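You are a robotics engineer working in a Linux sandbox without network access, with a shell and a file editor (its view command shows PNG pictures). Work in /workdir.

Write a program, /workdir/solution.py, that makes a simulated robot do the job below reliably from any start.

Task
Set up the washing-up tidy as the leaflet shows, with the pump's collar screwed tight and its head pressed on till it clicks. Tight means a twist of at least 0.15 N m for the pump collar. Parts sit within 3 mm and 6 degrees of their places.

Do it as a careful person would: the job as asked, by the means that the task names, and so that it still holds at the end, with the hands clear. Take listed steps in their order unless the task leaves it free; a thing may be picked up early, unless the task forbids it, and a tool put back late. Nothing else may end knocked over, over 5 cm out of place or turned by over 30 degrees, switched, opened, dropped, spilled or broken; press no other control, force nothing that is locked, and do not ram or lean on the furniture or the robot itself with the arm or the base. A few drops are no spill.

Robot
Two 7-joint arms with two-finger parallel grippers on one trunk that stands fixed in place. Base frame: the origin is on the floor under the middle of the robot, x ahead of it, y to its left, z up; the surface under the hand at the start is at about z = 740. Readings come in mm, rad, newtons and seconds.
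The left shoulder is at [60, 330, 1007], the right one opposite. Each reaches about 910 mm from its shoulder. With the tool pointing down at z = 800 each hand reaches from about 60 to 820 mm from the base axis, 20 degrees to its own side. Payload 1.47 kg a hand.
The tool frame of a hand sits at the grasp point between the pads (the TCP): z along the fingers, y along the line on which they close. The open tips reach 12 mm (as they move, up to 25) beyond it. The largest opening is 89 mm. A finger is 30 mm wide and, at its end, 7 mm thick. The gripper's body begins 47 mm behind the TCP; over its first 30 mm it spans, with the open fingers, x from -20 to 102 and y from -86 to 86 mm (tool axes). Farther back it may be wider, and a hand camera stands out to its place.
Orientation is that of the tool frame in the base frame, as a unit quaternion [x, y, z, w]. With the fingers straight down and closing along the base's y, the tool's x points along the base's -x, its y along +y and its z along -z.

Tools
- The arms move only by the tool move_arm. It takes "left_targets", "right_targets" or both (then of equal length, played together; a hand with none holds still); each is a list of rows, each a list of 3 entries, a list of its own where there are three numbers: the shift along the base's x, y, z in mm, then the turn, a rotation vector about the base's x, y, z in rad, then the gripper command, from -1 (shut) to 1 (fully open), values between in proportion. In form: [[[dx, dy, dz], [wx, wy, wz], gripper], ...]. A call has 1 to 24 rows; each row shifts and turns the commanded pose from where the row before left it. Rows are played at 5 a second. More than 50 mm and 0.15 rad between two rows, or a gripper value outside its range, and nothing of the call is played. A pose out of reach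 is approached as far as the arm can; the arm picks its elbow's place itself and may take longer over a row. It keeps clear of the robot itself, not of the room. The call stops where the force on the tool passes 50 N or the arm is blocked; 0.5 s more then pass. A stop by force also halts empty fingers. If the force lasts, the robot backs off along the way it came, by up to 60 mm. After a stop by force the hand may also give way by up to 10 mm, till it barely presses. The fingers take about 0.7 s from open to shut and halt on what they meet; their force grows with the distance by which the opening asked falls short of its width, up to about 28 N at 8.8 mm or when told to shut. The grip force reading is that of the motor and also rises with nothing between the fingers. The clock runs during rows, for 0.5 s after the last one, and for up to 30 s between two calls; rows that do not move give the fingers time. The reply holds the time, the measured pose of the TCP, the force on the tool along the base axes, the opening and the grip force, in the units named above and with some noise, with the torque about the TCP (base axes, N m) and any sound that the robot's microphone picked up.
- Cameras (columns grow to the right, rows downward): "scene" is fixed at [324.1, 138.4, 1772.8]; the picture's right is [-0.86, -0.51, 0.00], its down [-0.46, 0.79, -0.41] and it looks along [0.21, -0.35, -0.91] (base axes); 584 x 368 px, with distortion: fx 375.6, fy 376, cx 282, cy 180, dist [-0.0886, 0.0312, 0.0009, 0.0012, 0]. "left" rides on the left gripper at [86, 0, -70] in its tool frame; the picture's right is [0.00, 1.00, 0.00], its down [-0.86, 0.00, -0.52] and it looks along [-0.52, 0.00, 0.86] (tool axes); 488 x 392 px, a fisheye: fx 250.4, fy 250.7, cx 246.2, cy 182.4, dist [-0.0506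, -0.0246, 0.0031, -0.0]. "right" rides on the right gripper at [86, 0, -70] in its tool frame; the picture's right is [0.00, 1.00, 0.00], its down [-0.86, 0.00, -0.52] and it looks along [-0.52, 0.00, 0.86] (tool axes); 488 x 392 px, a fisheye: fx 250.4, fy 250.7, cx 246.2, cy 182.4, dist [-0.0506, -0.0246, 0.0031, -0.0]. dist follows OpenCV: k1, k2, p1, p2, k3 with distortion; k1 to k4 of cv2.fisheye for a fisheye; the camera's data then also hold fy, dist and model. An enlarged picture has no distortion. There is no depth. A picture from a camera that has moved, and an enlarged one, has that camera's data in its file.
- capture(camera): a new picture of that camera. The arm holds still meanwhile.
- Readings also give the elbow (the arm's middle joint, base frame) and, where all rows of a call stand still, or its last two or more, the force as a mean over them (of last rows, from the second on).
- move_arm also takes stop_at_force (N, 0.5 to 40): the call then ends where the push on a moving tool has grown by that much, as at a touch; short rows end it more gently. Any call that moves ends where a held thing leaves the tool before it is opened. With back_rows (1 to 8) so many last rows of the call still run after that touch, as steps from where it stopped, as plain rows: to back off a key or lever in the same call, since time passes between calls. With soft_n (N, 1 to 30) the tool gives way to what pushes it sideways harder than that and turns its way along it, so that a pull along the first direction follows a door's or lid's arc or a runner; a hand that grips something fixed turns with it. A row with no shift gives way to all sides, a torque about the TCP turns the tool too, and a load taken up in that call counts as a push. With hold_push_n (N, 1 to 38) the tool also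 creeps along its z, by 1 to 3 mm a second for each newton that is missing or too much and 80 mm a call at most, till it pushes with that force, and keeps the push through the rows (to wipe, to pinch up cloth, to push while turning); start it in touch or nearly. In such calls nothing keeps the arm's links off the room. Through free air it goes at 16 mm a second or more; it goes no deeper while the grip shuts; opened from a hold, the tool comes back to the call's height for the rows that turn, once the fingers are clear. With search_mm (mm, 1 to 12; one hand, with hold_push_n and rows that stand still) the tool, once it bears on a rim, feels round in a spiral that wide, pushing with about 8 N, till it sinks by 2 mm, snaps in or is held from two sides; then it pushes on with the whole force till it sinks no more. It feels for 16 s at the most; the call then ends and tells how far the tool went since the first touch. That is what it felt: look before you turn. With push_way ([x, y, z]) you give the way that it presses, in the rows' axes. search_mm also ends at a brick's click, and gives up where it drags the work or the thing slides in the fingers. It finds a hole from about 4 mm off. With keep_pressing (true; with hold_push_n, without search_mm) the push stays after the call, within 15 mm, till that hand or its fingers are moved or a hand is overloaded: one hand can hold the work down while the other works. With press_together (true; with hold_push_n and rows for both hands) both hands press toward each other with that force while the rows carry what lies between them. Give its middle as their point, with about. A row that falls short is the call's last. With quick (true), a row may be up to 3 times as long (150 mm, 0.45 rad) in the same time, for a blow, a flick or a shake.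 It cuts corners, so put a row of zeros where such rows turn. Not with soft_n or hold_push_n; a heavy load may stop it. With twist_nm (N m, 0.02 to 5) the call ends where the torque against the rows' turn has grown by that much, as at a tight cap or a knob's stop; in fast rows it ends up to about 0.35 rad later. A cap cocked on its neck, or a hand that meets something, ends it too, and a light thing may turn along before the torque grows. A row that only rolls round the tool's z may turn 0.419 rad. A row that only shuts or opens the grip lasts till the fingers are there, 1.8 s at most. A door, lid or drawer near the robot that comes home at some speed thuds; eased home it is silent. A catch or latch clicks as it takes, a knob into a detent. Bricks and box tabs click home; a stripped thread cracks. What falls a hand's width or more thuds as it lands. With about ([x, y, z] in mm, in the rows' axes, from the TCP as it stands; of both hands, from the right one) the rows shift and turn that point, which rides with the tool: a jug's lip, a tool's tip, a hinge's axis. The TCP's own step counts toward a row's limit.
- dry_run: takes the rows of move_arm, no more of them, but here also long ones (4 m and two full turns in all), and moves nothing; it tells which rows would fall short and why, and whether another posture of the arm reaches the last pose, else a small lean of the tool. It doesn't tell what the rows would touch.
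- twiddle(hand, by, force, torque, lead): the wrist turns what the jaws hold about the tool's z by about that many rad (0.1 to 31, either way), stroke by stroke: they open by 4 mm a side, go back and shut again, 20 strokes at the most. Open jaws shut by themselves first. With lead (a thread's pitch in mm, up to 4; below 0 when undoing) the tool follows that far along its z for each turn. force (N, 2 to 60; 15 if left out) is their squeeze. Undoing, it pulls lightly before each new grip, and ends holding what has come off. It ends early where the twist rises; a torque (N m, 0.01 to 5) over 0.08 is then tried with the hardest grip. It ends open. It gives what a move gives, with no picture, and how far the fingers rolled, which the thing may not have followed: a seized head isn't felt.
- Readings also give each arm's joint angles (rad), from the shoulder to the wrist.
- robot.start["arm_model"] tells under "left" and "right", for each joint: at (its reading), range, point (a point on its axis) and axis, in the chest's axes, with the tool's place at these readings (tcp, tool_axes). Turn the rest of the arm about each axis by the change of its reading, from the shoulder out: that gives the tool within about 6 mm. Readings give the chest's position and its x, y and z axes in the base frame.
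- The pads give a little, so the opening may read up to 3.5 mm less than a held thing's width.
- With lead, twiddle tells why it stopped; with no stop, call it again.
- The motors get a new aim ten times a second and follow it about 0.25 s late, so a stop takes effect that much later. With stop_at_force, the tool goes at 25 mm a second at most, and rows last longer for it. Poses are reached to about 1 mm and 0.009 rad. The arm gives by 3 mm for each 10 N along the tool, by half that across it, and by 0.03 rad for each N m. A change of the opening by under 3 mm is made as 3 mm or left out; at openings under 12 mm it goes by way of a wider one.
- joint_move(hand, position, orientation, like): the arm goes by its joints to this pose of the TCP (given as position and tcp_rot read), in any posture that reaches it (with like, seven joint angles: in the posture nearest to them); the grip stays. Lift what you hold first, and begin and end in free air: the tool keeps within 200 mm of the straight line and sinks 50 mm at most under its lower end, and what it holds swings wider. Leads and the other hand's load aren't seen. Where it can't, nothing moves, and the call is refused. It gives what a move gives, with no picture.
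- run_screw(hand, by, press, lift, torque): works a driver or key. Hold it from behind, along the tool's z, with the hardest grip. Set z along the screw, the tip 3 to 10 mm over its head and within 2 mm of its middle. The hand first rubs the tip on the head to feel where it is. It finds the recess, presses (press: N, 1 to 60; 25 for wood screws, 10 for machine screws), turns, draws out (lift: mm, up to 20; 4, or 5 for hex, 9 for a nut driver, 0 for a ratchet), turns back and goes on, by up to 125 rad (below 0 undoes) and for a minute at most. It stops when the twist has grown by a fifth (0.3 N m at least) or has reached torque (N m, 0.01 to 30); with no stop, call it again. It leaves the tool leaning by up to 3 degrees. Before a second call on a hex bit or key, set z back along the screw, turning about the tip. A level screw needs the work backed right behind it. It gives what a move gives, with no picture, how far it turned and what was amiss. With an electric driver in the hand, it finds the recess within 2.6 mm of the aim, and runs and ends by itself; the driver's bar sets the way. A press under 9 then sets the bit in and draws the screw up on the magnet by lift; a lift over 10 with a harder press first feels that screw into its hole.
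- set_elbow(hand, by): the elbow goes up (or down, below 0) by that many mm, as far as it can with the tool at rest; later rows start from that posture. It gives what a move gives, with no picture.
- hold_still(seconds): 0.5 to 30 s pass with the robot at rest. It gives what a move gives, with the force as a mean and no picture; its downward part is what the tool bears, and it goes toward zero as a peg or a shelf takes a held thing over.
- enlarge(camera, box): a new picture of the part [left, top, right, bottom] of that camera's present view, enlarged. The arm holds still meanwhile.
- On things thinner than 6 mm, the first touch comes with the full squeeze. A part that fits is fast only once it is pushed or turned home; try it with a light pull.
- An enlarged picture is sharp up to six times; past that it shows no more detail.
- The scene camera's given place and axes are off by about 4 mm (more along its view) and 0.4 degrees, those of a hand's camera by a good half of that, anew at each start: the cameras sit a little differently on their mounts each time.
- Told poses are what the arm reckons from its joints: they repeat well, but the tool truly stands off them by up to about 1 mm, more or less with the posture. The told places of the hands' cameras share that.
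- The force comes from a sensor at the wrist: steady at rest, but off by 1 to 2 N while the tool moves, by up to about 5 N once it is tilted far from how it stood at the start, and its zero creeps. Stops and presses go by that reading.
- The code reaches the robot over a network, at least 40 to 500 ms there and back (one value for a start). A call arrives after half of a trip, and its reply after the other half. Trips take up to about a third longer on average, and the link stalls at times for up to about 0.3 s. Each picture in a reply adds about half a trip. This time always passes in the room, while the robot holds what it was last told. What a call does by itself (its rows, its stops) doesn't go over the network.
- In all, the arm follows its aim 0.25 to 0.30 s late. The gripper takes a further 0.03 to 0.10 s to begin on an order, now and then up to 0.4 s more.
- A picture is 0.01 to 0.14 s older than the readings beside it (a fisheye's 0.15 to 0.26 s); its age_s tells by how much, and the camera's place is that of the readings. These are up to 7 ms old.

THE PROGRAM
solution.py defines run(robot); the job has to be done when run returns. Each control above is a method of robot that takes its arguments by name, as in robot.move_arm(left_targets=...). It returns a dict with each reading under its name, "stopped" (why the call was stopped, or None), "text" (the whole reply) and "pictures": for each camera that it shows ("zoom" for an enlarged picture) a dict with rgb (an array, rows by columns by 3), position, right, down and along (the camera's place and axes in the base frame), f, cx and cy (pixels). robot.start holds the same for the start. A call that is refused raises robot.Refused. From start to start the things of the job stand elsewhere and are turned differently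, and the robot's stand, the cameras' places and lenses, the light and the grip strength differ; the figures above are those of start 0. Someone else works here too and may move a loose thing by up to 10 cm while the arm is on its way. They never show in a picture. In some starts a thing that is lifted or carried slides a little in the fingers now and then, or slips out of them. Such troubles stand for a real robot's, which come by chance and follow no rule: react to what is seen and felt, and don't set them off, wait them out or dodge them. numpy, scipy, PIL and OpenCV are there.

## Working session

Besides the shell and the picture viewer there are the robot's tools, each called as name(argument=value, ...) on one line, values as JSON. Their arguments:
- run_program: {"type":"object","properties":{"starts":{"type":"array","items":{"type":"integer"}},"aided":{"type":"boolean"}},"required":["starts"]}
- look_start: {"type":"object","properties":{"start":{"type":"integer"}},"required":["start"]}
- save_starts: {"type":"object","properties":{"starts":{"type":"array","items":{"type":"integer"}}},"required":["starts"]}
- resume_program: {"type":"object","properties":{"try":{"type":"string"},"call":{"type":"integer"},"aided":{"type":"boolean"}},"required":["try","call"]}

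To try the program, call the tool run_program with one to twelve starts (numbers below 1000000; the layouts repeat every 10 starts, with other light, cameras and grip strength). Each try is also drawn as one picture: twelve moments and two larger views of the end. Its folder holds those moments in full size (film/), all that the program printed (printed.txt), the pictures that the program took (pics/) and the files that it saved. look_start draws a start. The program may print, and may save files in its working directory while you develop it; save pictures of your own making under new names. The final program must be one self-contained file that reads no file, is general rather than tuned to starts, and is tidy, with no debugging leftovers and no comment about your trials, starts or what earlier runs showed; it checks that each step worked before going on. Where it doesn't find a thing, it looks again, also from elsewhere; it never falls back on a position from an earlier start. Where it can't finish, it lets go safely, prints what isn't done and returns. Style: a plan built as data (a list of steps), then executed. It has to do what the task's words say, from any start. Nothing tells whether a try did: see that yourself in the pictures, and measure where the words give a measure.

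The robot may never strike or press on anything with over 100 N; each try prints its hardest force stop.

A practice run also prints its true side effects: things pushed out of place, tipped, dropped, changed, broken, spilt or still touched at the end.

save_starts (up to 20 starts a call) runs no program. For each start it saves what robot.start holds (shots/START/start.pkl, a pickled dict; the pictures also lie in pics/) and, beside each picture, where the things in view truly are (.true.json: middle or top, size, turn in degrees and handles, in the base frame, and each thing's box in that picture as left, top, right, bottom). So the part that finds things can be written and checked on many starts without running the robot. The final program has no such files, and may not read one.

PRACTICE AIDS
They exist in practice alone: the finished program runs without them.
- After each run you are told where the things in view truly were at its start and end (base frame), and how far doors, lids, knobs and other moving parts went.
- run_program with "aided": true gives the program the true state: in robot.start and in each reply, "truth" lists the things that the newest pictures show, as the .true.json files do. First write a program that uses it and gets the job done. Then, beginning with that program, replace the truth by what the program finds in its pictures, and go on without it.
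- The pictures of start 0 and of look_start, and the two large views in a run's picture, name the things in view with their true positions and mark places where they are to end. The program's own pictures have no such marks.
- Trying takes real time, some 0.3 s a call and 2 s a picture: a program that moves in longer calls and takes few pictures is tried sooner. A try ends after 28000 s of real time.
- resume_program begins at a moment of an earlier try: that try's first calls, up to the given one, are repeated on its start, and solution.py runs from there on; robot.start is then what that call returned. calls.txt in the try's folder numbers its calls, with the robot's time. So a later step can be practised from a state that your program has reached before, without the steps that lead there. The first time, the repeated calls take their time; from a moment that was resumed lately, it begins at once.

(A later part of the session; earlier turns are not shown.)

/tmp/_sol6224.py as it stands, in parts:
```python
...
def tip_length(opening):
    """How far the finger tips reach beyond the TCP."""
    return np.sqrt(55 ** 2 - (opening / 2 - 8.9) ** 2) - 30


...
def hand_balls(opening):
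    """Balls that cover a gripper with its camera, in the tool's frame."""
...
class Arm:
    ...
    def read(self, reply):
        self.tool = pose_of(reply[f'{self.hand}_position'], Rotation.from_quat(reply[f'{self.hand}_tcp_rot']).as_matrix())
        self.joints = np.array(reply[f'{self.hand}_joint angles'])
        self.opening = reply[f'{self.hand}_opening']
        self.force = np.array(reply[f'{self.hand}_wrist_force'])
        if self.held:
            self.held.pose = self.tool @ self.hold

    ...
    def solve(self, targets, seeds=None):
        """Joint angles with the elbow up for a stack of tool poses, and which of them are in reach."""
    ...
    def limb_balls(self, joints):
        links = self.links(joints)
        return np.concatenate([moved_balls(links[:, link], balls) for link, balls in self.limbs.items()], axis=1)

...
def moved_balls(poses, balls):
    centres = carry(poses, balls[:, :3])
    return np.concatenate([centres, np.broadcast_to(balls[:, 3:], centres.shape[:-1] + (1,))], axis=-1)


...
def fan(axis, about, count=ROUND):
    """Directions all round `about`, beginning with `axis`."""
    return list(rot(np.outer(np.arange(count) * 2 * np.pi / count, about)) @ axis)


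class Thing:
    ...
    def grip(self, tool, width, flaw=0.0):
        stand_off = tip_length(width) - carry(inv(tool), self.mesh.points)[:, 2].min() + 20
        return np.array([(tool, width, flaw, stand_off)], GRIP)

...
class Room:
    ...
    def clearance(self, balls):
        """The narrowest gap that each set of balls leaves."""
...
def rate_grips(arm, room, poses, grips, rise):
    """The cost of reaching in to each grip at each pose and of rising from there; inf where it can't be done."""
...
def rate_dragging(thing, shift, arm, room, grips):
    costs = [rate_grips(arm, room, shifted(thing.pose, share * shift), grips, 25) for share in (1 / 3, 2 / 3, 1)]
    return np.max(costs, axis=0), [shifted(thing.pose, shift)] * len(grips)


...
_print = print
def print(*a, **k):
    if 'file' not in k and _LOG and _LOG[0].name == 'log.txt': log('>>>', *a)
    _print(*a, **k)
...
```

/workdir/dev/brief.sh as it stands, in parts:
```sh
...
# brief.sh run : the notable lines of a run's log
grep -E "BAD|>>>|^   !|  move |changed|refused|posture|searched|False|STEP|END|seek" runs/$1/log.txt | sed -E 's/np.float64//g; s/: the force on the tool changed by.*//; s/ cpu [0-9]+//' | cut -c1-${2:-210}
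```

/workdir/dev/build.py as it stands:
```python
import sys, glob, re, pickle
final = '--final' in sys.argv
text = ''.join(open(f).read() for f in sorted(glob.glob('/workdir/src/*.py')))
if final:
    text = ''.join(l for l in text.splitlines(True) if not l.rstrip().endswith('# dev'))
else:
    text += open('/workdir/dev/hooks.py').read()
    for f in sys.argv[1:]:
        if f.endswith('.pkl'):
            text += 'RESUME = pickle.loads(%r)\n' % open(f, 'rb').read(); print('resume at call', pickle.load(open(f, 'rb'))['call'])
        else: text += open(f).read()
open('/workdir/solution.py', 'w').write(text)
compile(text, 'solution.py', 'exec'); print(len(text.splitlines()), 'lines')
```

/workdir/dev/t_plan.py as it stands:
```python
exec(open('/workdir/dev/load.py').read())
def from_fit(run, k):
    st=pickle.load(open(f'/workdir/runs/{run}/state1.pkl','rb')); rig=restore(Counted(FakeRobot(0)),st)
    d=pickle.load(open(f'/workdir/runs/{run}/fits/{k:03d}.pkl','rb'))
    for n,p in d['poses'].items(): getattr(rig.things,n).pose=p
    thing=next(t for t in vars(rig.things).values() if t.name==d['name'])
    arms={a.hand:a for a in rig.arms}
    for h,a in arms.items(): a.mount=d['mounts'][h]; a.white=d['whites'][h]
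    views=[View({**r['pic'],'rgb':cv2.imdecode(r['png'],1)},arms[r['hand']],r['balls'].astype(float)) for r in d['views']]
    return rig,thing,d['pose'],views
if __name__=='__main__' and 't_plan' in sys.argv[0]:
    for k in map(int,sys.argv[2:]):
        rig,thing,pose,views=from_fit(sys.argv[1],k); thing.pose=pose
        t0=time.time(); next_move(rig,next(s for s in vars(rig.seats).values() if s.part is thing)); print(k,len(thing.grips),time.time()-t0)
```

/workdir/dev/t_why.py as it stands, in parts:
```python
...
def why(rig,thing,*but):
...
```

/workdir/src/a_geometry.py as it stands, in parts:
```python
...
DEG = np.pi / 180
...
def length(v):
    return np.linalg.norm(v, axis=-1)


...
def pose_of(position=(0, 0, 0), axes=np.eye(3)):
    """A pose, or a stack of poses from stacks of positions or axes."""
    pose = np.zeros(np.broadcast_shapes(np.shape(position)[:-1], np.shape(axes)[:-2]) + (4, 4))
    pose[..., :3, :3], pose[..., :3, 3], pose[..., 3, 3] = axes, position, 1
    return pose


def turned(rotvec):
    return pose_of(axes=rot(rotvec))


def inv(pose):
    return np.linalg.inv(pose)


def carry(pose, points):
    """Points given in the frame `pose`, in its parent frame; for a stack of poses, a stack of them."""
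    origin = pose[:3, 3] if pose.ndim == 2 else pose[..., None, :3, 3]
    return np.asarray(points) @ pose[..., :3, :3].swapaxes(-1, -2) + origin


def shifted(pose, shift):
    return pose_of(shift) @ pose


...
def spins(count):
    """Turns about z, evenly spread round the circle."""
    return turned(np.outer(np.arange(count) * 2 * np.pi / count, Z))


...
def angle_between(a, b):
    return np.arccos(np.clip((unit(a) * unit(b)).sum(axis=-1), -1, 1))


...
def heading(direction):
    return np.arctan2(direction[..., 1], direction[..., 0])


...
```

```bash
cd /workdir && cat > dev/x3.py <<'E'

def run(robot):
    s = robot.start
    R = Rotation.from_quat(s['right_tcp_rot']).as_matrix()
    _print('pos', s['right_position'], 'axes\n', R.round(3), 'opening', s['right_opening'])
    g = s['right_opening'] / 44 - 1
    r = robot.hold_still(seconds=1); f0, t0 = np.array(r['right_wrist_force']), np.array(r['right_torque'])
    for k in range(15):
        r = robot.move_arm(right_targets=[[(R[:, 2] * 1.0).tolist(), [0, 0, 0], 0.-0.25]])
        r = robot.hold_still(seconds=0.6)
        f, t = np.array(r['right_wrist_force']) - f0, np.array(r['right_torque']) - t0
        _print(k, np.round(r['right_position'], 1), 'F', f, 'T', np.round(t, 3).tolist(), 'tool F', R.T @ f, 'T', np.round(R.T @ t * 1000))
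        if length(f) > 12: break
    robot.capture(camera='left'); robot.capture(camera='right'); robot.capture(camera='scene')
E
python3 dev/build.py dev/x3.py
```

```text
2184 lines
```

resume_program(try="021_start39", call=405)

```text
start 39: the program ran to its end; ended at 835 s after 34 calls; force stops 0; side effects: none; picture: runs/022_start39/film.png
truly, at the start (base frame, mm): sponge cradle middle [444.0, 2.0, 770.0], turned -113.0 degrees; brush dish middle [616.0, -205.0, 763.0], turned -90.0 degrees; palm brush middle [671.0, -140.0, 786.0], turned -90.0 degrees; square flask middle [629.0, 370.0, 766.0], turned 75.0 degrees; pump barrel middle [651.0, 195.0, 823.0], turned -90.0 degrees; cloth rail middle [704.0, 0.0, 823.0], turned -90.0 degrees; pump collar middle [709.0, 212.0, 759.0], turned -3.0 degrees; pump head middle [666.0, 37.0, 761.0], turned -90.0 degrees; tidy tray middle [561.0, 10.0, 762.0], turned -90.0 degrees; tidy parts board middle [586.0, 10.0, 767.0], turned -90.0 degrees
truly, at the end (base frame, mm): sponge cradle middle [548.0, 11.0, 780.0], turned -90.0 degrees; brush dish middle [548.0, -72.0, 772.0], turned -120.0 degrees; palm brush middle [548.0, -72.0, 800.0], turned -96.0 degrees; square flask middle [561.0, 92.0, 819.0], turned 91.0 degrees; pump barrel middle [562.0, 92.0, 843.0], turned 2.0 degrees; cloth rail middle [704.0, 0.0, 823.0], turned -90.0 degrees; pump collar middle [561.0, 92.0, 876.0], turned -105.0 degrees; pump head middle [636.0, -221.0, 758.0], turned -180.0 degrees; tidy leaflet middle [857.0, -319.0, 873.0], turned -85.0 degrees; tidy tray middle [561.0, 10.0, 762.0], turned -90.0 degrees; tidy parts board middle [586.0, 10.0, 767.0], turned -90.0 degrees
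pos [656.6, -258.2, 794.0] axes
 [[ 0.08  1.   -0.03]
 [ 0.41 -0.    0.91]
 [ 0.91 -0.08 -0.41]] opening 33.6
0 [ 656.6 -257.   794.1] F [ 0.  -0.1  0. ] T [0.0, 0.0, -0.01] tool F [-0.04  0.   -0.09] T [-9.  1.  4.]
1 [ 657.2 -256.1  793.1] F [0.2 0.  0.1] T [-0.02, 0.01, 0.03] tool F [ 0.11  0.19 -0.05] T [ 30. -22.  -3.]
2 [ 656.4 -255.   793.1] F [0.3 0.1 0.1] T [-0.03, 0.01, 0.03] tool F [0.16 0.29 0.04] T [ 29. -32.  -2.]
3 [ 656.9 -253.9  792. ] F [0.1 0.1 0.1] T [-0.03, 0.01, 0.01] tool F [0.14 0.09 0.05] T [ 11. -31.   6.]
4 [ 656.9 -253.9  792. ] F [0.  0.1 0.1] T [-0.03, 0.0, 0.0] tool F [ 0.13 -0.01  0.05] T [ -2. -30.   1.]
5 [ 657.  -253.2  792. ] F [ 0.1 -0.1  0.2] T [-0.02, 0.0, 0.01] tool F [ 0.15  0.08 -0.18] T [  8. -21.  -3.]
6 [ 657.2 -252.   791.1] F [0.1 0.1 0. ] T [-0.02, 0.01, 0.01] tool F [0.05 0.1  0.09] T [ 12. -21.   6.]
7 [ 656.2 -250.5  791.3] F [0. 0. 0.] T [0.0, 0.0, 0.0] tool F [0. 0. 0.] T [0. 0. 0.]
8 [ 656.7 -249.8  790. ] F [0.  0.  0.1] T [-0.01, 0.0, -0.01] tool F [ 0.09 -0.01 -0.04] T [-10.  -9.   4.]
9 [ 656.9 -248.5  790.2] F [0.  0.  0.1] T [-0.01, 0.0, 0.0] tool F [ 0.09 -0.01 -0.04] T [ -1. -10.   0.]
10 [ 656.9 -248.5  790.2] F [ 0.  -0.1 -0.1] T [0.01, 0.0, 0.0] tool F [-0.13  0.01 -0.05] T [ 1. 10. -0.]
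11 [ 657.2 -247.9  789.1] F [0.  0.1 0.1] T [-0.02, 0.0, -0.01] tool F [ 0.13 -0.01  0.05] T [-11. -19.   5.]
12 [ 656.4 -246.5  789.1] F [0.2 0.  0. ] T [0.0, 0.01, 0.02] tool F [ 0.02  0.2  -0.01] T [22. -2.  1.]
13 [ 656.5 -245.5  788. ] F [ 0.1 -0.1  0. ] T [0.0, 0.0, 0.02] tool F [-0.03  0.1  -0.09] T [18. -2. -8.]
14 [ 657.1 -244.5  788.3] F [0.1 0.1 0.1] T [-0.02, 0.0, 0.02] tool F [0.14 0.09 0.05] T [ 17. -22.  -8.]
```

```bash
cd /workdir && python3 - <<'E'
t=open('dev/x3.py').read()
t=t.replace("    for k in range(15):\n","    robot.move_arm(right_targets=[[(R[:, 2] * 4.0).tolist(), [0, 0, 0], -0.25]] * 5)\n    for k in range(26):\n")
open('dev/x3.py','w').write(t)
E
python3 dev/build.py dev/x3.py
```

```text
2185 lines
```

resume_program(try="021_start39", call=405)

```text
start 39: the program ran to its end; ended at 861 s after 57 calls; force stops 0; side effects: tidy board is still touched; picture: runs/023_start39/film.png
truly, at the start (base frame, mm): sponge cradle middle [444.0, 2.0, 770.0], turned -113.0 degrees; brush dish middle [616.0, -205.0, 763.0], turned -90.0 degrees; palm brush middle [671.0, -140.0, 786.0], turned -90.0 degrees; square flask middle [629.0, 370.0, 766.0], turned 75.0 degrees; pump barrel middle [651.0, 195.0, 823.0], turned -90.0 degrees; cloth rail middle [704.0, 0.0, 823.0], turned -90.0 degrees; pump collar middle [709.0, 212.0, 759.0], turned -3.0 degrees; pump head middle [666.0, 37.0, 761.0], turned -90.0 degrees; tidy tray middle [561.0, 10.0, 762.0], turned -90.0 degrees; tidy parts board middle [586.0, 10.0, 767.0], turned -90.0 degrees
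truly, at the end (base frame, mm): sponge cradle middle [548.0, 11.0, 780.0], turned -90.0 degrees; brush dish middle [548.0, -72.0, 772.0], turned -120.0 degrees; palm brush middle [548.0, -72.0, 800.0], turned -96.0 degrees; square flask middle [561.0, 92.0, 819.0], turned 91.0 degrees; pump barrel middle [562.0, 92.0, 843.0], turned 2.0 degrees; cloth rail middle [704.0, 0.0, 823.0], turned -90.0 degrees; pump collar middle [561.0, 92.0, 876.0], turned -105.0 degrees; pump head middle [636.0, -221.0, 758.0], turned -180.0 degrees; tidy leaflet middle [857.0, -319.0, 873.0], turned -85.0 degrees; tidy parts board middle [586.0, 10.0, 767.0], turned -90.0 degrees; tidy tray middle [561.0, 10.0, 762.0], turned -90.0 degrees
3.   6.]
3 [ 656.4 -235.7  784.3] F [0.2 0.1 0.1] T [-0.02, 0.01, 0.01] tool F [0.15 0.19 0.04] T [ 12. -21.   6.]
4 [ 656.4 -235.7  784.2] F [0.1 0.1 0.1] T [-0.02, 0.0, 0.01] tool F [0.14 0.09 0.05] T [  8. -21.  -3.]
5 [ 656.5 -234.9  784.1] F [ 0.2 -0.1  0. ] T [0.01, 0.01, 0.02] tool F [-0.03  0.2  -0.1 ] T [23.  8.  1.]
6 [ 656.1 -233.6  782.9] F [0.1 0.2 0.3] T [-0.06, 0.0, 0.01] tool F [0.36 0.07 0.06] T [  4. -61.  -2.]
7 [ 656.  -232.9  783. ] F [ 0.1 -0.2  0. ] T [0.01, 0.01, 0.02] tool F [-0.07  0.1  -0.19] T [23.  8.  1.]
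8 [ 656.4 -231.9  782.2] F [0.2 0.  0. ] T [0.0, 0.02, 0.03] tool F [ 0.02  0.2  -0.01] T [35. -3.  6.]
9 [ 656.6 -230.9  782.1] F [0.  0.1 0.2] T [-0.03, -0.01, 0.0] tool F [ 0.22 -0.02  0.01] T [ -6. -30.  -8.]
10 [ 655.8 -230.1  781.7] F [0.1 0.1 0.1] T [-0.01, 0.0, 0.0] tool F [0.14 0.09 0.05] T [ -1. -10.   0.]
11 [ 656.1 -229.1  780.9] F [0.1 0.  0.1] T [-0.02, 0.0, 0.0] tool F [ 0.1   0.09 -0.04] T [ -2. -20.   1.]
12 [ 656.4 -228.2  781. ] F [0.2 0.1 0.1] T [-0.03, 0.0, 0.03] tool F [0.15 0.19 0.04] T [ 25. -32. -11.]
13 [ 656.6 -226.9  781. ] F [0.1 0.1 0. ] T [-0.01, 0.0, 0.01] tool F [0.05 0.1  0.09] T [  8. -11.  -4.]
14 [ 656.6 -227.2  779.8] F [0.1 0.  0.1] T [-0.02, 0.01, 0.01] tool F [ 0.1   0.09 -0.04] T [ 12. -21.   6.]
15 [ 656.1 -225.   779.6] F [0.  0.1 0.1] T [-0.03, 0.0, 0.0] tool F [ 0.13 -0.01  0.05] T [ -2. -30.   1.]
16 [ 656.3 -224.3  779.6] F [-0.1  0.   0.3] T [-0.04, 0.0, -0.02] tool F [ 0.26 -0.12 -0.12] T [-21. -38.  10.]
17 [ 656.2 -224.5  778.5] F [0.  0.  0.4] T [-0.06, -0.01, -0.01] tool F [ 0.36 -0.03 -0.16] T [-18. -59.  -3.]
18 [ 656.6 -223.6  778.6] F [0.2 0.2 0.2] T [-0.05, 0.01, 0.01] tool F [0.28 0.18 0.09] T [  9. -51.   7.]
19 [ 656.9 -222.4  778.6] F [0.  0.2 0.2] T [-0.05, 0.0, 0.0] tool F [ 0.26 -0.02  0.1 ] T [ -4. -50.   2.]
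20 [ 656.  -221.   777.4] F [0.  0.3 0.1] T [-0.04, 0.0, 0.0] tool F [ 0.21 -0.01  0.23] T [ -3. -40.   1.]
21 [ 656.4 -220.1  777.6] F [0.  0.1 0.3] T [-0.05, -0.01, -0.01] tool F [ 0.31 -0.03 -0.03] T [-17. -49.  -3.]
22 [ 656.6 -219.1  776.7] F [0.2 0.2 0.4] T [-0.01, -0.01, 0.02] tool F [0.46 0.17 0.01] T [ 13. -12. -17.]
23 [ 656.7 -218.2  776.6] F [0.  0.  0.3] T [-0.02, -0.02, 0.0] tool F [ 0.27 -0.03 -0.12] T [-10. -20. -18.]
24 [ 656.2 -218.2  776.4] F [1.7 0.  2.7] T [-0.03, -0.08, 0.0] tool F [ 2.58  1.47 -1.17] T [-35. -30. -72.]
25 [ 656.4 -218.2  776.4] F [-0.2 -1.3  3.8] T [-0.02, -0.07, -0.01] tool F [ 2.89 -0.52 -2.74] T [-40. -19. -59.]
```

```bash
cd /workdir && cat > dev/x3.py <<'E'

def run(robot):
    s = robot.start
    R = Rotation.from_quat(s['right_tcp_rot']).as_matrix()
    _print('pos', s['right_position'], 'F', s['right_wrist_force'], s['right_joint angles'])
    for f, n in ((5, 11), (5, 11), (8, 11), (3, 5)):
        r = robot.move_arm(right_targets=[[(R[:, 2] * 3.75).tolist(), [0, 0, 0], -0.25]] * n, stop_at_force=f)
        _print(f, r['stopped'], r['right_position'], r['right_wrist_force'], r['right_torque'], r['right_joint angles'])
        back = np.subtract(s['right_position'], r['right_position'])
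        r = robot.move_arm(right_targets=[[(back / 5).tolist(), [0, 0, 0], -0.25]] * 5)
        _print('   back', r['right_position'], r['right_wrist_force'])
E
python3 dev/build.py dev/x3.py
```

```text
2181 lines
```

resume_program(try="021_start39", call=405)

```text
start 39: the program ran to its end; ended at 818 s after 8 calls; force stops 0; side effects: none; picture: runs/024_start39/film.png
truly, at the start (base frame, mm): sponge cradle middle [444.0, 2.0, 770.0], turned -113.0 degrees; brush dish middle [616.0, -205.0, 763.0], turned -90.0 degrees; palm brush middle [671.0, -140.0, 786.0], turned -90.0 degrees; square flask middle [629.0, 370.0, 766.0], turned 75.0 degrees; pump barrel middle [651.0, 195.0, 823.0], turned -90.0 degrees; cloth rail middle [704.0, 0.0, 823.0], turned -90.0 degrees; pump collar middle [709.0, 212.0, 759.0], turned -3.0 degrees; pump head middle [666.0, 37.0, 761.0], turned -90.0 degrees; tidy tray middle [561.0, 10.0, 762.0], turned -90.0 degrees; tidy parts board middle [586.0, 10.0, 767.0], turned -90.0 degrees
truly, at the end (base frame, mm): sponge cradle middle [548.0, 11.0, 780.0], turned -90.0 degrees; brush dish middle [548.0, -72.0, 772.0], turned -120.0 degrees; palm brush middle [548.0, -72.0, 800.0], turned -96.0 degrees; square flask middle [561.0, 92.0, 819.0], turned 91.0 degrees; pump barrel middle [562.0, 92.0, 843.0], turned 2.0 degrees; cloth rail middle [704.0, 0.0, 823.0], turned -90.0 degrees; pump collar middle [561.0, 92.0, 876.0], turned -105.0 degrees; pump head middle [636.0, -221.0, 758.0], turned -180.0 degrees; tidy leaflet middle [857.0, -319.0, 873.0], turned -85.0 degrees; tidy tray middle [561.0, 10.0, 762.0], turned -90.0 degrees; tidy parts board middle [586.0, 10.0, 767.0], turned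 -90.0 degrees
pos [656.6, -258.2, 794.0] F [1.7, -0.8, -0.7] [-0.293, 0.958, 0.086, 1.401, 1.026, 1.414, -2.272]
5 None [655.9, -220.3, 777.7] [1.5, -0.8, -1.1] [0.23, 0.09, 0.21] [-0.248, 0.97, 0.113, 1.436, 1.056, 1.337, -2.286]
   back [656.0, -258.8, 794.0] [1.5, -0.7, -0.9]
5 None [655.4, -221.2, 777.5] [1.3, -1.1, -1.0] [0.25, 0.09, 0.19] [-0.257, 0.969, 0.124, 1.44, 1.049, 1.333, -2.285]
   back [655.9, -258.5, 794.2] [1.6, -0.9, -1.2]
8 None [654.9, -220.5, 777.9] [1.4, -0.8, -1.1] [0.23, 0.1, 0.2] [-0.264, 0.967, 0.136, 1.445, 1.042, 1.325, -2.285]
   back [656.3, -258.6, 793.4] [1.4, -0.7, -1.0]
3 None [656.0, -240.8, 785.7] [1.4, -0.9, -1.0] [0.23, 0.1, 0.2] [-0.279, 0.963, 0.108, 1.421, 1.033, 1.372, -2.278]
   back [656.7, -259.2, 794.5] [1.3, -0.7, -0.9]
```

```bash
cd /workdir && cat > dev/x3.py <<'E'

def run(robot):
    s = robot.start
    _print(s['text'])
    robot.capture(camera='left'); robot.capture(camera='right'); robot.capture(camera='scene')
E
python3 dev/build.py dev/x3.py
```

```text
2175 lines
```

resume_program(try="021_start39", call=406)

```text
start 39: the program ran to its end; ended at 804 s after 3 calls; force stops 0; side effects: none; picture: runs/025_start39/film.png
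truly, at the start (base frame, mm): sponge cradle middle [444.0, 2.0, 770.0], turned -113.0 degrees; brush dish middle [616.0, -205.0, 763.0], turned -90.0 degrees; palm brush middle [671.0, -140.0, 786.0], turned -90.0 degrees; square flask middle [629.0, 370.0, 766.0], turned 75.0 degrees; pump barrel middle [651.0, 195.0, 823.0], turned -90.0 degrees; cloth rail middle [704.0, 0.0, 823.0], turned -90.0 degrees; pump collar middle [709.0, 212.0, 759.0], turned -3.0 degrees; pump head middle [666.0, 37.0, 761.0], turned -90.0 degrees; tidy tray middle [561.0, 10.0, 762.0], turned -90.0 degrees; tidy parts board middle [586.0, 10.0, 767.0], turned -90.0 degrees
truly, at the end (base frame, mm): sponge cradle middle [548.0, 11.0, 780.0], turned -90.0 degrees; brush dish middle [548.0, -72.0, 772.0], turned -120.0 degrees; palm brush middle [548.0, -72.0, 800.0], turned -96.0 degrees; square flask middle [561.0, 92.0, 819.0], turned 91.0 degrees; pump barrel middle [562.0, 92.0, 843.0], turned 2.0 degrees; cloth rail middle [704.0, 0.0, 823.0], turned -90.0 degrees; pump collar middle [561.0, 92.0, 876.0], turned -105.0 degrees; pump head middle [637.0, -223.0, 758.0], turned -179.0 degrees; tidy leaflet middle [857.0, -319.0, 873.0], turned -85.0 degrees; tidy tray middle [561.0, 10.0, 762.0], turned -90.0 degrees; tidy parts board middle [586.0, 10.0, 767.0], turned -90.0 degrees
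t: 803.1
left_position: [647.9, -55.6, 984.3]
left_tcp_rot: [0.688, 0.688, -0.165, 0.162]
left_wrist_force: [-1.2, -1.1, 0.0]
left_torque: [0.13, -0.16, 0.08]
left_opening: 38.4
left_grasp_force: 0.0
left_joint angles: [0.44, 0.677, 0.028, 1.14, 0.44, 1.147, 1.883]
left_elbow: [262.0, 233.1, 1203.1]
right_position: [656.3, -238.1, 784.4]
right_tcp_rot: [0.611, 0.577, 0.358, -0.407]
right_wrist_force: [1.2, -0.7, -1.2]
right_torque: [0.23, 0.09, 0.18]
right_opening: 33.6
right_grasp_force: 0.2
right_joint angles: [-0.269, 0.965, 0.101, 1.421, 1.04, 1.372, -2.279]
right_elbow: [322.1, -397.0, 1130.9]
right joints allow a turn about the tool's z of: [5.411, -1.745]
chest position: [-0.0, -0.1, 1007.0]
chest axes: [[1.0, 0.0, 0.0], [0.0, 1.0, 0.0], [0.0, 0.0, 1.0]]
stopped in row 8 (right hand): the force on the tool changed by as much as was asked; the commanded pose now lies on the row's line, as far along as the tool got
```

```bash
cd /workdir && export OMP_NUM_THREADS=1 OPENBLAS_NUM_THREADS=1 && cat > /tmp/a.py <<'E'
import sys; sys.argv=['x']
exec(open('/workdir/dev/t_why.py').read())
rig,thing,pose,views=from_fit('021_start31',56); thing.pose=pose
print({k:np.round(x.middle).tolist() for k,x in vars(rig.things).items() if x.pose is not None}, pose[:3,3])
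G=thing.grips
for w in np.unique(G['width']): print(w,(G['width']==w).sum())
why(rig,thing); print('without rail'); why(rig,thing,rig.things.rail)
E
python3 /tmp/a.py
```

```text
{'tray': [560.0, 10.0, 762.0], 'board': [585.0, 11.0, 767.0], 'leaflet': [819.0, -311.0, 871.0], 'cradle': [546.0, 11.0, 780.0], 'dish': [547.0, -72.0, 772.0], 'brush': [548.0, -71.0, 801.0], 'flask': [561.0, 92.0, 821.0], 'barrel': [559.0, 93.0, 844.0], 'collar': [560.0, 93.0, 877.0], 'head': [681.0, 30.0, 761.0], 'rail': [703.0, 0.0, 823.0]} [681.82  12.64 771.85]
6.6 690
22.0 1578
22.5 96
23.5 952
59.0 96
left rise 55 n 1120 ik 670 ik all 636 | hand at 0 away 0 above 0 | ik+hand 0 0 0 limbs 0
    w 22 flaw 2.0 tilt 15 az 4 cam -176 ik 111 gaps -0.4 6.5 25.3 40.0 [ 0.53  0.81 -0.02  1.47 -0.22  0.65 -2.39]
    w 22 flaw 2.0 tilt 23 az 19 cam -161 ik 111 gaps -0.9 4.3 21.9 40.0 [ 0.58  0.81 -0.04  1.49 -0.47  0.64 -1.89]
    w 22 flaw 2.0 tilt 23 az 4 cam -176 ik 111 gaps -1.9 7.2 33.7 36.1 [ 0.55  0.77 -0.04  1.6  -0.42  0.48 -2.2 ]
    w 22 flaw 2.0 tilt 15 az -11 cam 169 ik 111 gaps -2.5 5.3 20.4 40.0 [ 0.5   0.79 -0.01  1.53 -0.13  0.58 -2.74]
right rise 55 n 1120 ik 575 ik all 540 | hand at 0 away 0 above 0 | ik+hand 0 0 0 limbs 0
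    w 22 flaw 2.0 tilt 15 az 4 cam -176 ik 111 gaps -0.4 6.5 25.3 40.0 [ 0.55  0.84 -0.02  1.43 -0.18  0.64 -2.55]
    w 22 flaw 2.0 tilt 23 az 19 cam -161 ik 111 gaps -0.9 4.3 21.9 40.0 [ 0.53  0.77 -0.02  1.63 -0.16  0.36 -2.82]
    w 22 flaw 2.0 tilt 23 az 4 cam -176 ik 111 gaps -1.9 7.2 33.7 40.0 [ 0.57  0.79 -0.04  1.58 -0.35  0.45 -2.38]
    w 22 flaw 2.0 tilt 15 az -11 cam 169 ik 111 gaps -2.5 5.3 20.4 40.0 [ 0.57  0.87 -0.02  1.36 -0.24  0.74 -2.22]
without rail
left rise 55 n 1120 ik 670 ik all 636 | hand at 16 away 16 above 16 | ik+hand 16 14 14 limbs 14
    w 22 flaw 2.0 tilt 0 az 58 cam 4 ik 111 gaps 4.7 5.5 40.0 40.0 [ 0.48  0.99 -0.    1.07 -0.    1.08  0.55]
    w 22 flaw 2.0 tilt 0 az 58 cam -176 ik 111 gaps 4.7 5.5 40.0 40.0 [ 0.48  0.99 -0.    1.07 -0.    1.08 -2.59]
    w 22 flaw 2.0 tilt 8 az 4 cam -176 ik 111 gaps 4.4 6.0 40.0 40.0 [ 0.51  0.88 -0.01  1.3  -0.09  0.85 -2.51]
    w 22 flaw 2.0 tilt 8 az 4 cam 4 ik 111 gaps 4.4 6.0 40.0 40.0 [ 0.51  0.88 -0.01  1.3  -0.09  0.85  0.63]
right rise 55 n 1120 ik 575 ik all 540 | hand at 16 away 16 above 16 | ik+hand 14 14 14 limbs 14
    w 22 flaw 2.0 tilt 0 az 58 cam 4 ik 111 gaps 4.7 5.5 40.0 40.0 [0.51 1.05 0.   0.96 0.   1.13 0.44]
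    w 22 flaw 2.0 tilt 0 az 58 cam -176 ik 111 gaps 4.7 5.5 40.0 40.0 [ 0.51  1.05  0.    0.96  0.    1.13 -2.7 ]
    w 22 flaw 2.0 tilt 8 az 4 cam -176 ik 111 gaps 4.4 6.0 40.0 40.0 [ 0.53  0.92 -0.01  1.24 -0.07  0.87 -2.64]
    w 22 flaw 2.0 tilt 8 az 4 cam 4 ik 111 gaps 4.4 6.0 40.0 40.0 [ 0.53  0.92 -0.01  1.24 -0.07  0.87  0.5 ]
```

View /workdir/runs/021_start31/fits/056.jpg

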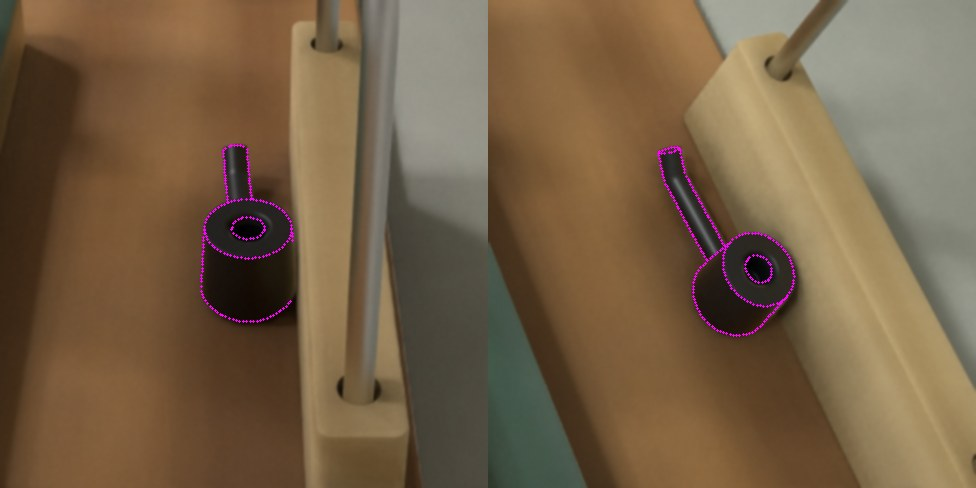

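```bash
cd /workdir && export OMP_NUM_THREADS=1 OPENBLAS_NUM_THREADS=1 && cat > /tmp/a.py <<'E'
import sys; sys.argv=['x']
exec(open('/workdir/dev/t_why.py').read())
rig,thing,pose,views=from_fit('021_start31',56); thing.pose=pose
skin = carry(thing.pose, thing.skin)
top = skin[np.argmax(skin[:, 2] - 0.6 * length(skin - skin.mean(axis=0)))]
print(top)
leans = turned([np.zeros(3)] + [lean * DEG * axis for lean in (18, 27,36,45, 54) for axis in fan(X, Z, 12)])
tools = pose_of(top) @ (leans[:, None] @ spins(12)).reshape(-1, 4, 4) @ turned(np.pi * X)
lowest_tips = np.clip(-10 * tools[:, 2, :3], -1, 1) * (14, 6, tip_length(0))
T=tools @ pose_of(-lowest_tips)
for arm in rig.arms:
    room=rig.room(arm,thing,parked=True)
    j,v=arm.solve(T)
    c=[room.clearance(moved_balls(t,hand_balls(w))) for t,w in ((T,11),(T,0),(shifted(T,55*Z),0))]
    c3=room.clearance(arm.limb_balls(j))
    G=np.concatenate([thing.grip(inv(thing.pose) @ tool, 0) for tool in T])
    cost=rate_grips(arm,room,thing.pose,G,55)
    cost2=rate_dragging(thing,-30*X,arm,room,G)[0]
    for i in np.argsort(-np.minimum(c[0],6)-v)[:8]:
        print(arm.hand,'tilt %.0f az %.0f cam %.0f'%(angle_between(T[i,:3,2],-Z)/DEG,heading(T[i,:3,2])/DEG,heading(T[i,:3,0])/DEG),v[i],[round(x[i],1) for x in c],round(c3[i]),cost[i],cost2[i],j[i])
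E
python3 /tmp/a.py | sed 's/np.float64//g'
```

```text
[681.72  20.71 771.86]
left tilt 54 az 60 cam -49 True [(1.5), (4.0), (8.4)] 40 5.705248715778657 inf [ 0.78  1.23 -0.06  0.8  -0.86  1.46 -0.03]
left tilt 45 az 60 cam -52 True [(1.1), (3.8), (5.8)] 40 4.79451297424165 3.150308775377765 [ 0.73  1.13 -0.05  0.92 -0.75  1.34 -0.07]
left tilt 54 az 60 cam 131 False [(1.5), (4.0), (8.4)] 40 inf inf [ 0.78  1.23 -0.06  0.8  -0.86  1.46  3.11]
left tilt 45 az 60 cam 128 False [(1.1), (3.8), (5.8)] 40 inf inf [ 0.73  1.13 -0.05  0.92 -0.75  1.34  3.07]
left tilt 45 az -0 cam 90 True [(-0.3), (2.4), (18.2)] 33 inf inf [ 0.53  0.71 -0.06  1.72 -1.57  0.31 -2.76]
left tilt 36 az 60 cam -55 True [(-0.9), (-0.3), (1.6)] 40 inf 1.2366889873787206 [ 0.68  1.05 -0.04  1.01 -0.62  1.25 -0.14]
left tilt 45 az 60 cam -30 True [(-1.3), (-2.3), (12.4)] 40 inf inf [ 0.74  1.2  -0.05  0.8  -0.73  1.38  0.43]
left tilt 45 az 30 cam -60 True [(-1.4), (-0.3), (16.8)] 40 inf inf [ 0.69  0.83 -0.06  1.51 -1.06  0.79  0.39]
right tilt 54 az 60 cam -49 True [(1.5), (4.0), (8.4)] 40 6.165226197665502 inf [ 0.41  0.75  0.05  1.68  1.81  0.47 -0.15]
right tilt 45 az 60 cam -52 True [(1.1), (3.8), (5.8)] 40 5.333457311577211 3.9391105003033133 [0.43 0.75 0.07 1.64 1.42 0.35 0.24]
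right tilt 54 az 60 cam 131 False [(1.5), (4.0), (8.4)] 40 inf inf [0.41 0.75 0.05 1.68 1.81 0.47 2.99]
right tilt 45 az 60 cam 128 False [(1.1), (3.8), (5.8)] 40 inf inf [ 0.43  0.75  0.07  1.64  1.42  0.35 -2.9 ]
right tilt 45 az -0 cam 90 True [(-0.3), (2.4), (18.2)] 40 inf inf [ 0.61  0.76 -0.07  1.64 -1.43  0.35  0.3 ]
right tilt 36 az 60 cam 125 True [(-0.9), (-0.3), (1.6)] 40 inf inf [ 0.44  0.76  0.08  1.62  0.91  0.34 -2.42]
right tilt 36 az 60 cam -55 True [(-0.9), (-0.3), (1.6)] 40 inf 1.6334945260101161 [0.44 0.76 0.08 1.62 0.91 0.34 0.72]
right tilt 45 az 60 cam -30 True [(-1.3), (-2.3), (12.4)] 40 inf inf [ 0.41  0.76  0.07  1.63  1.41  0.37 -0.3 ]
```

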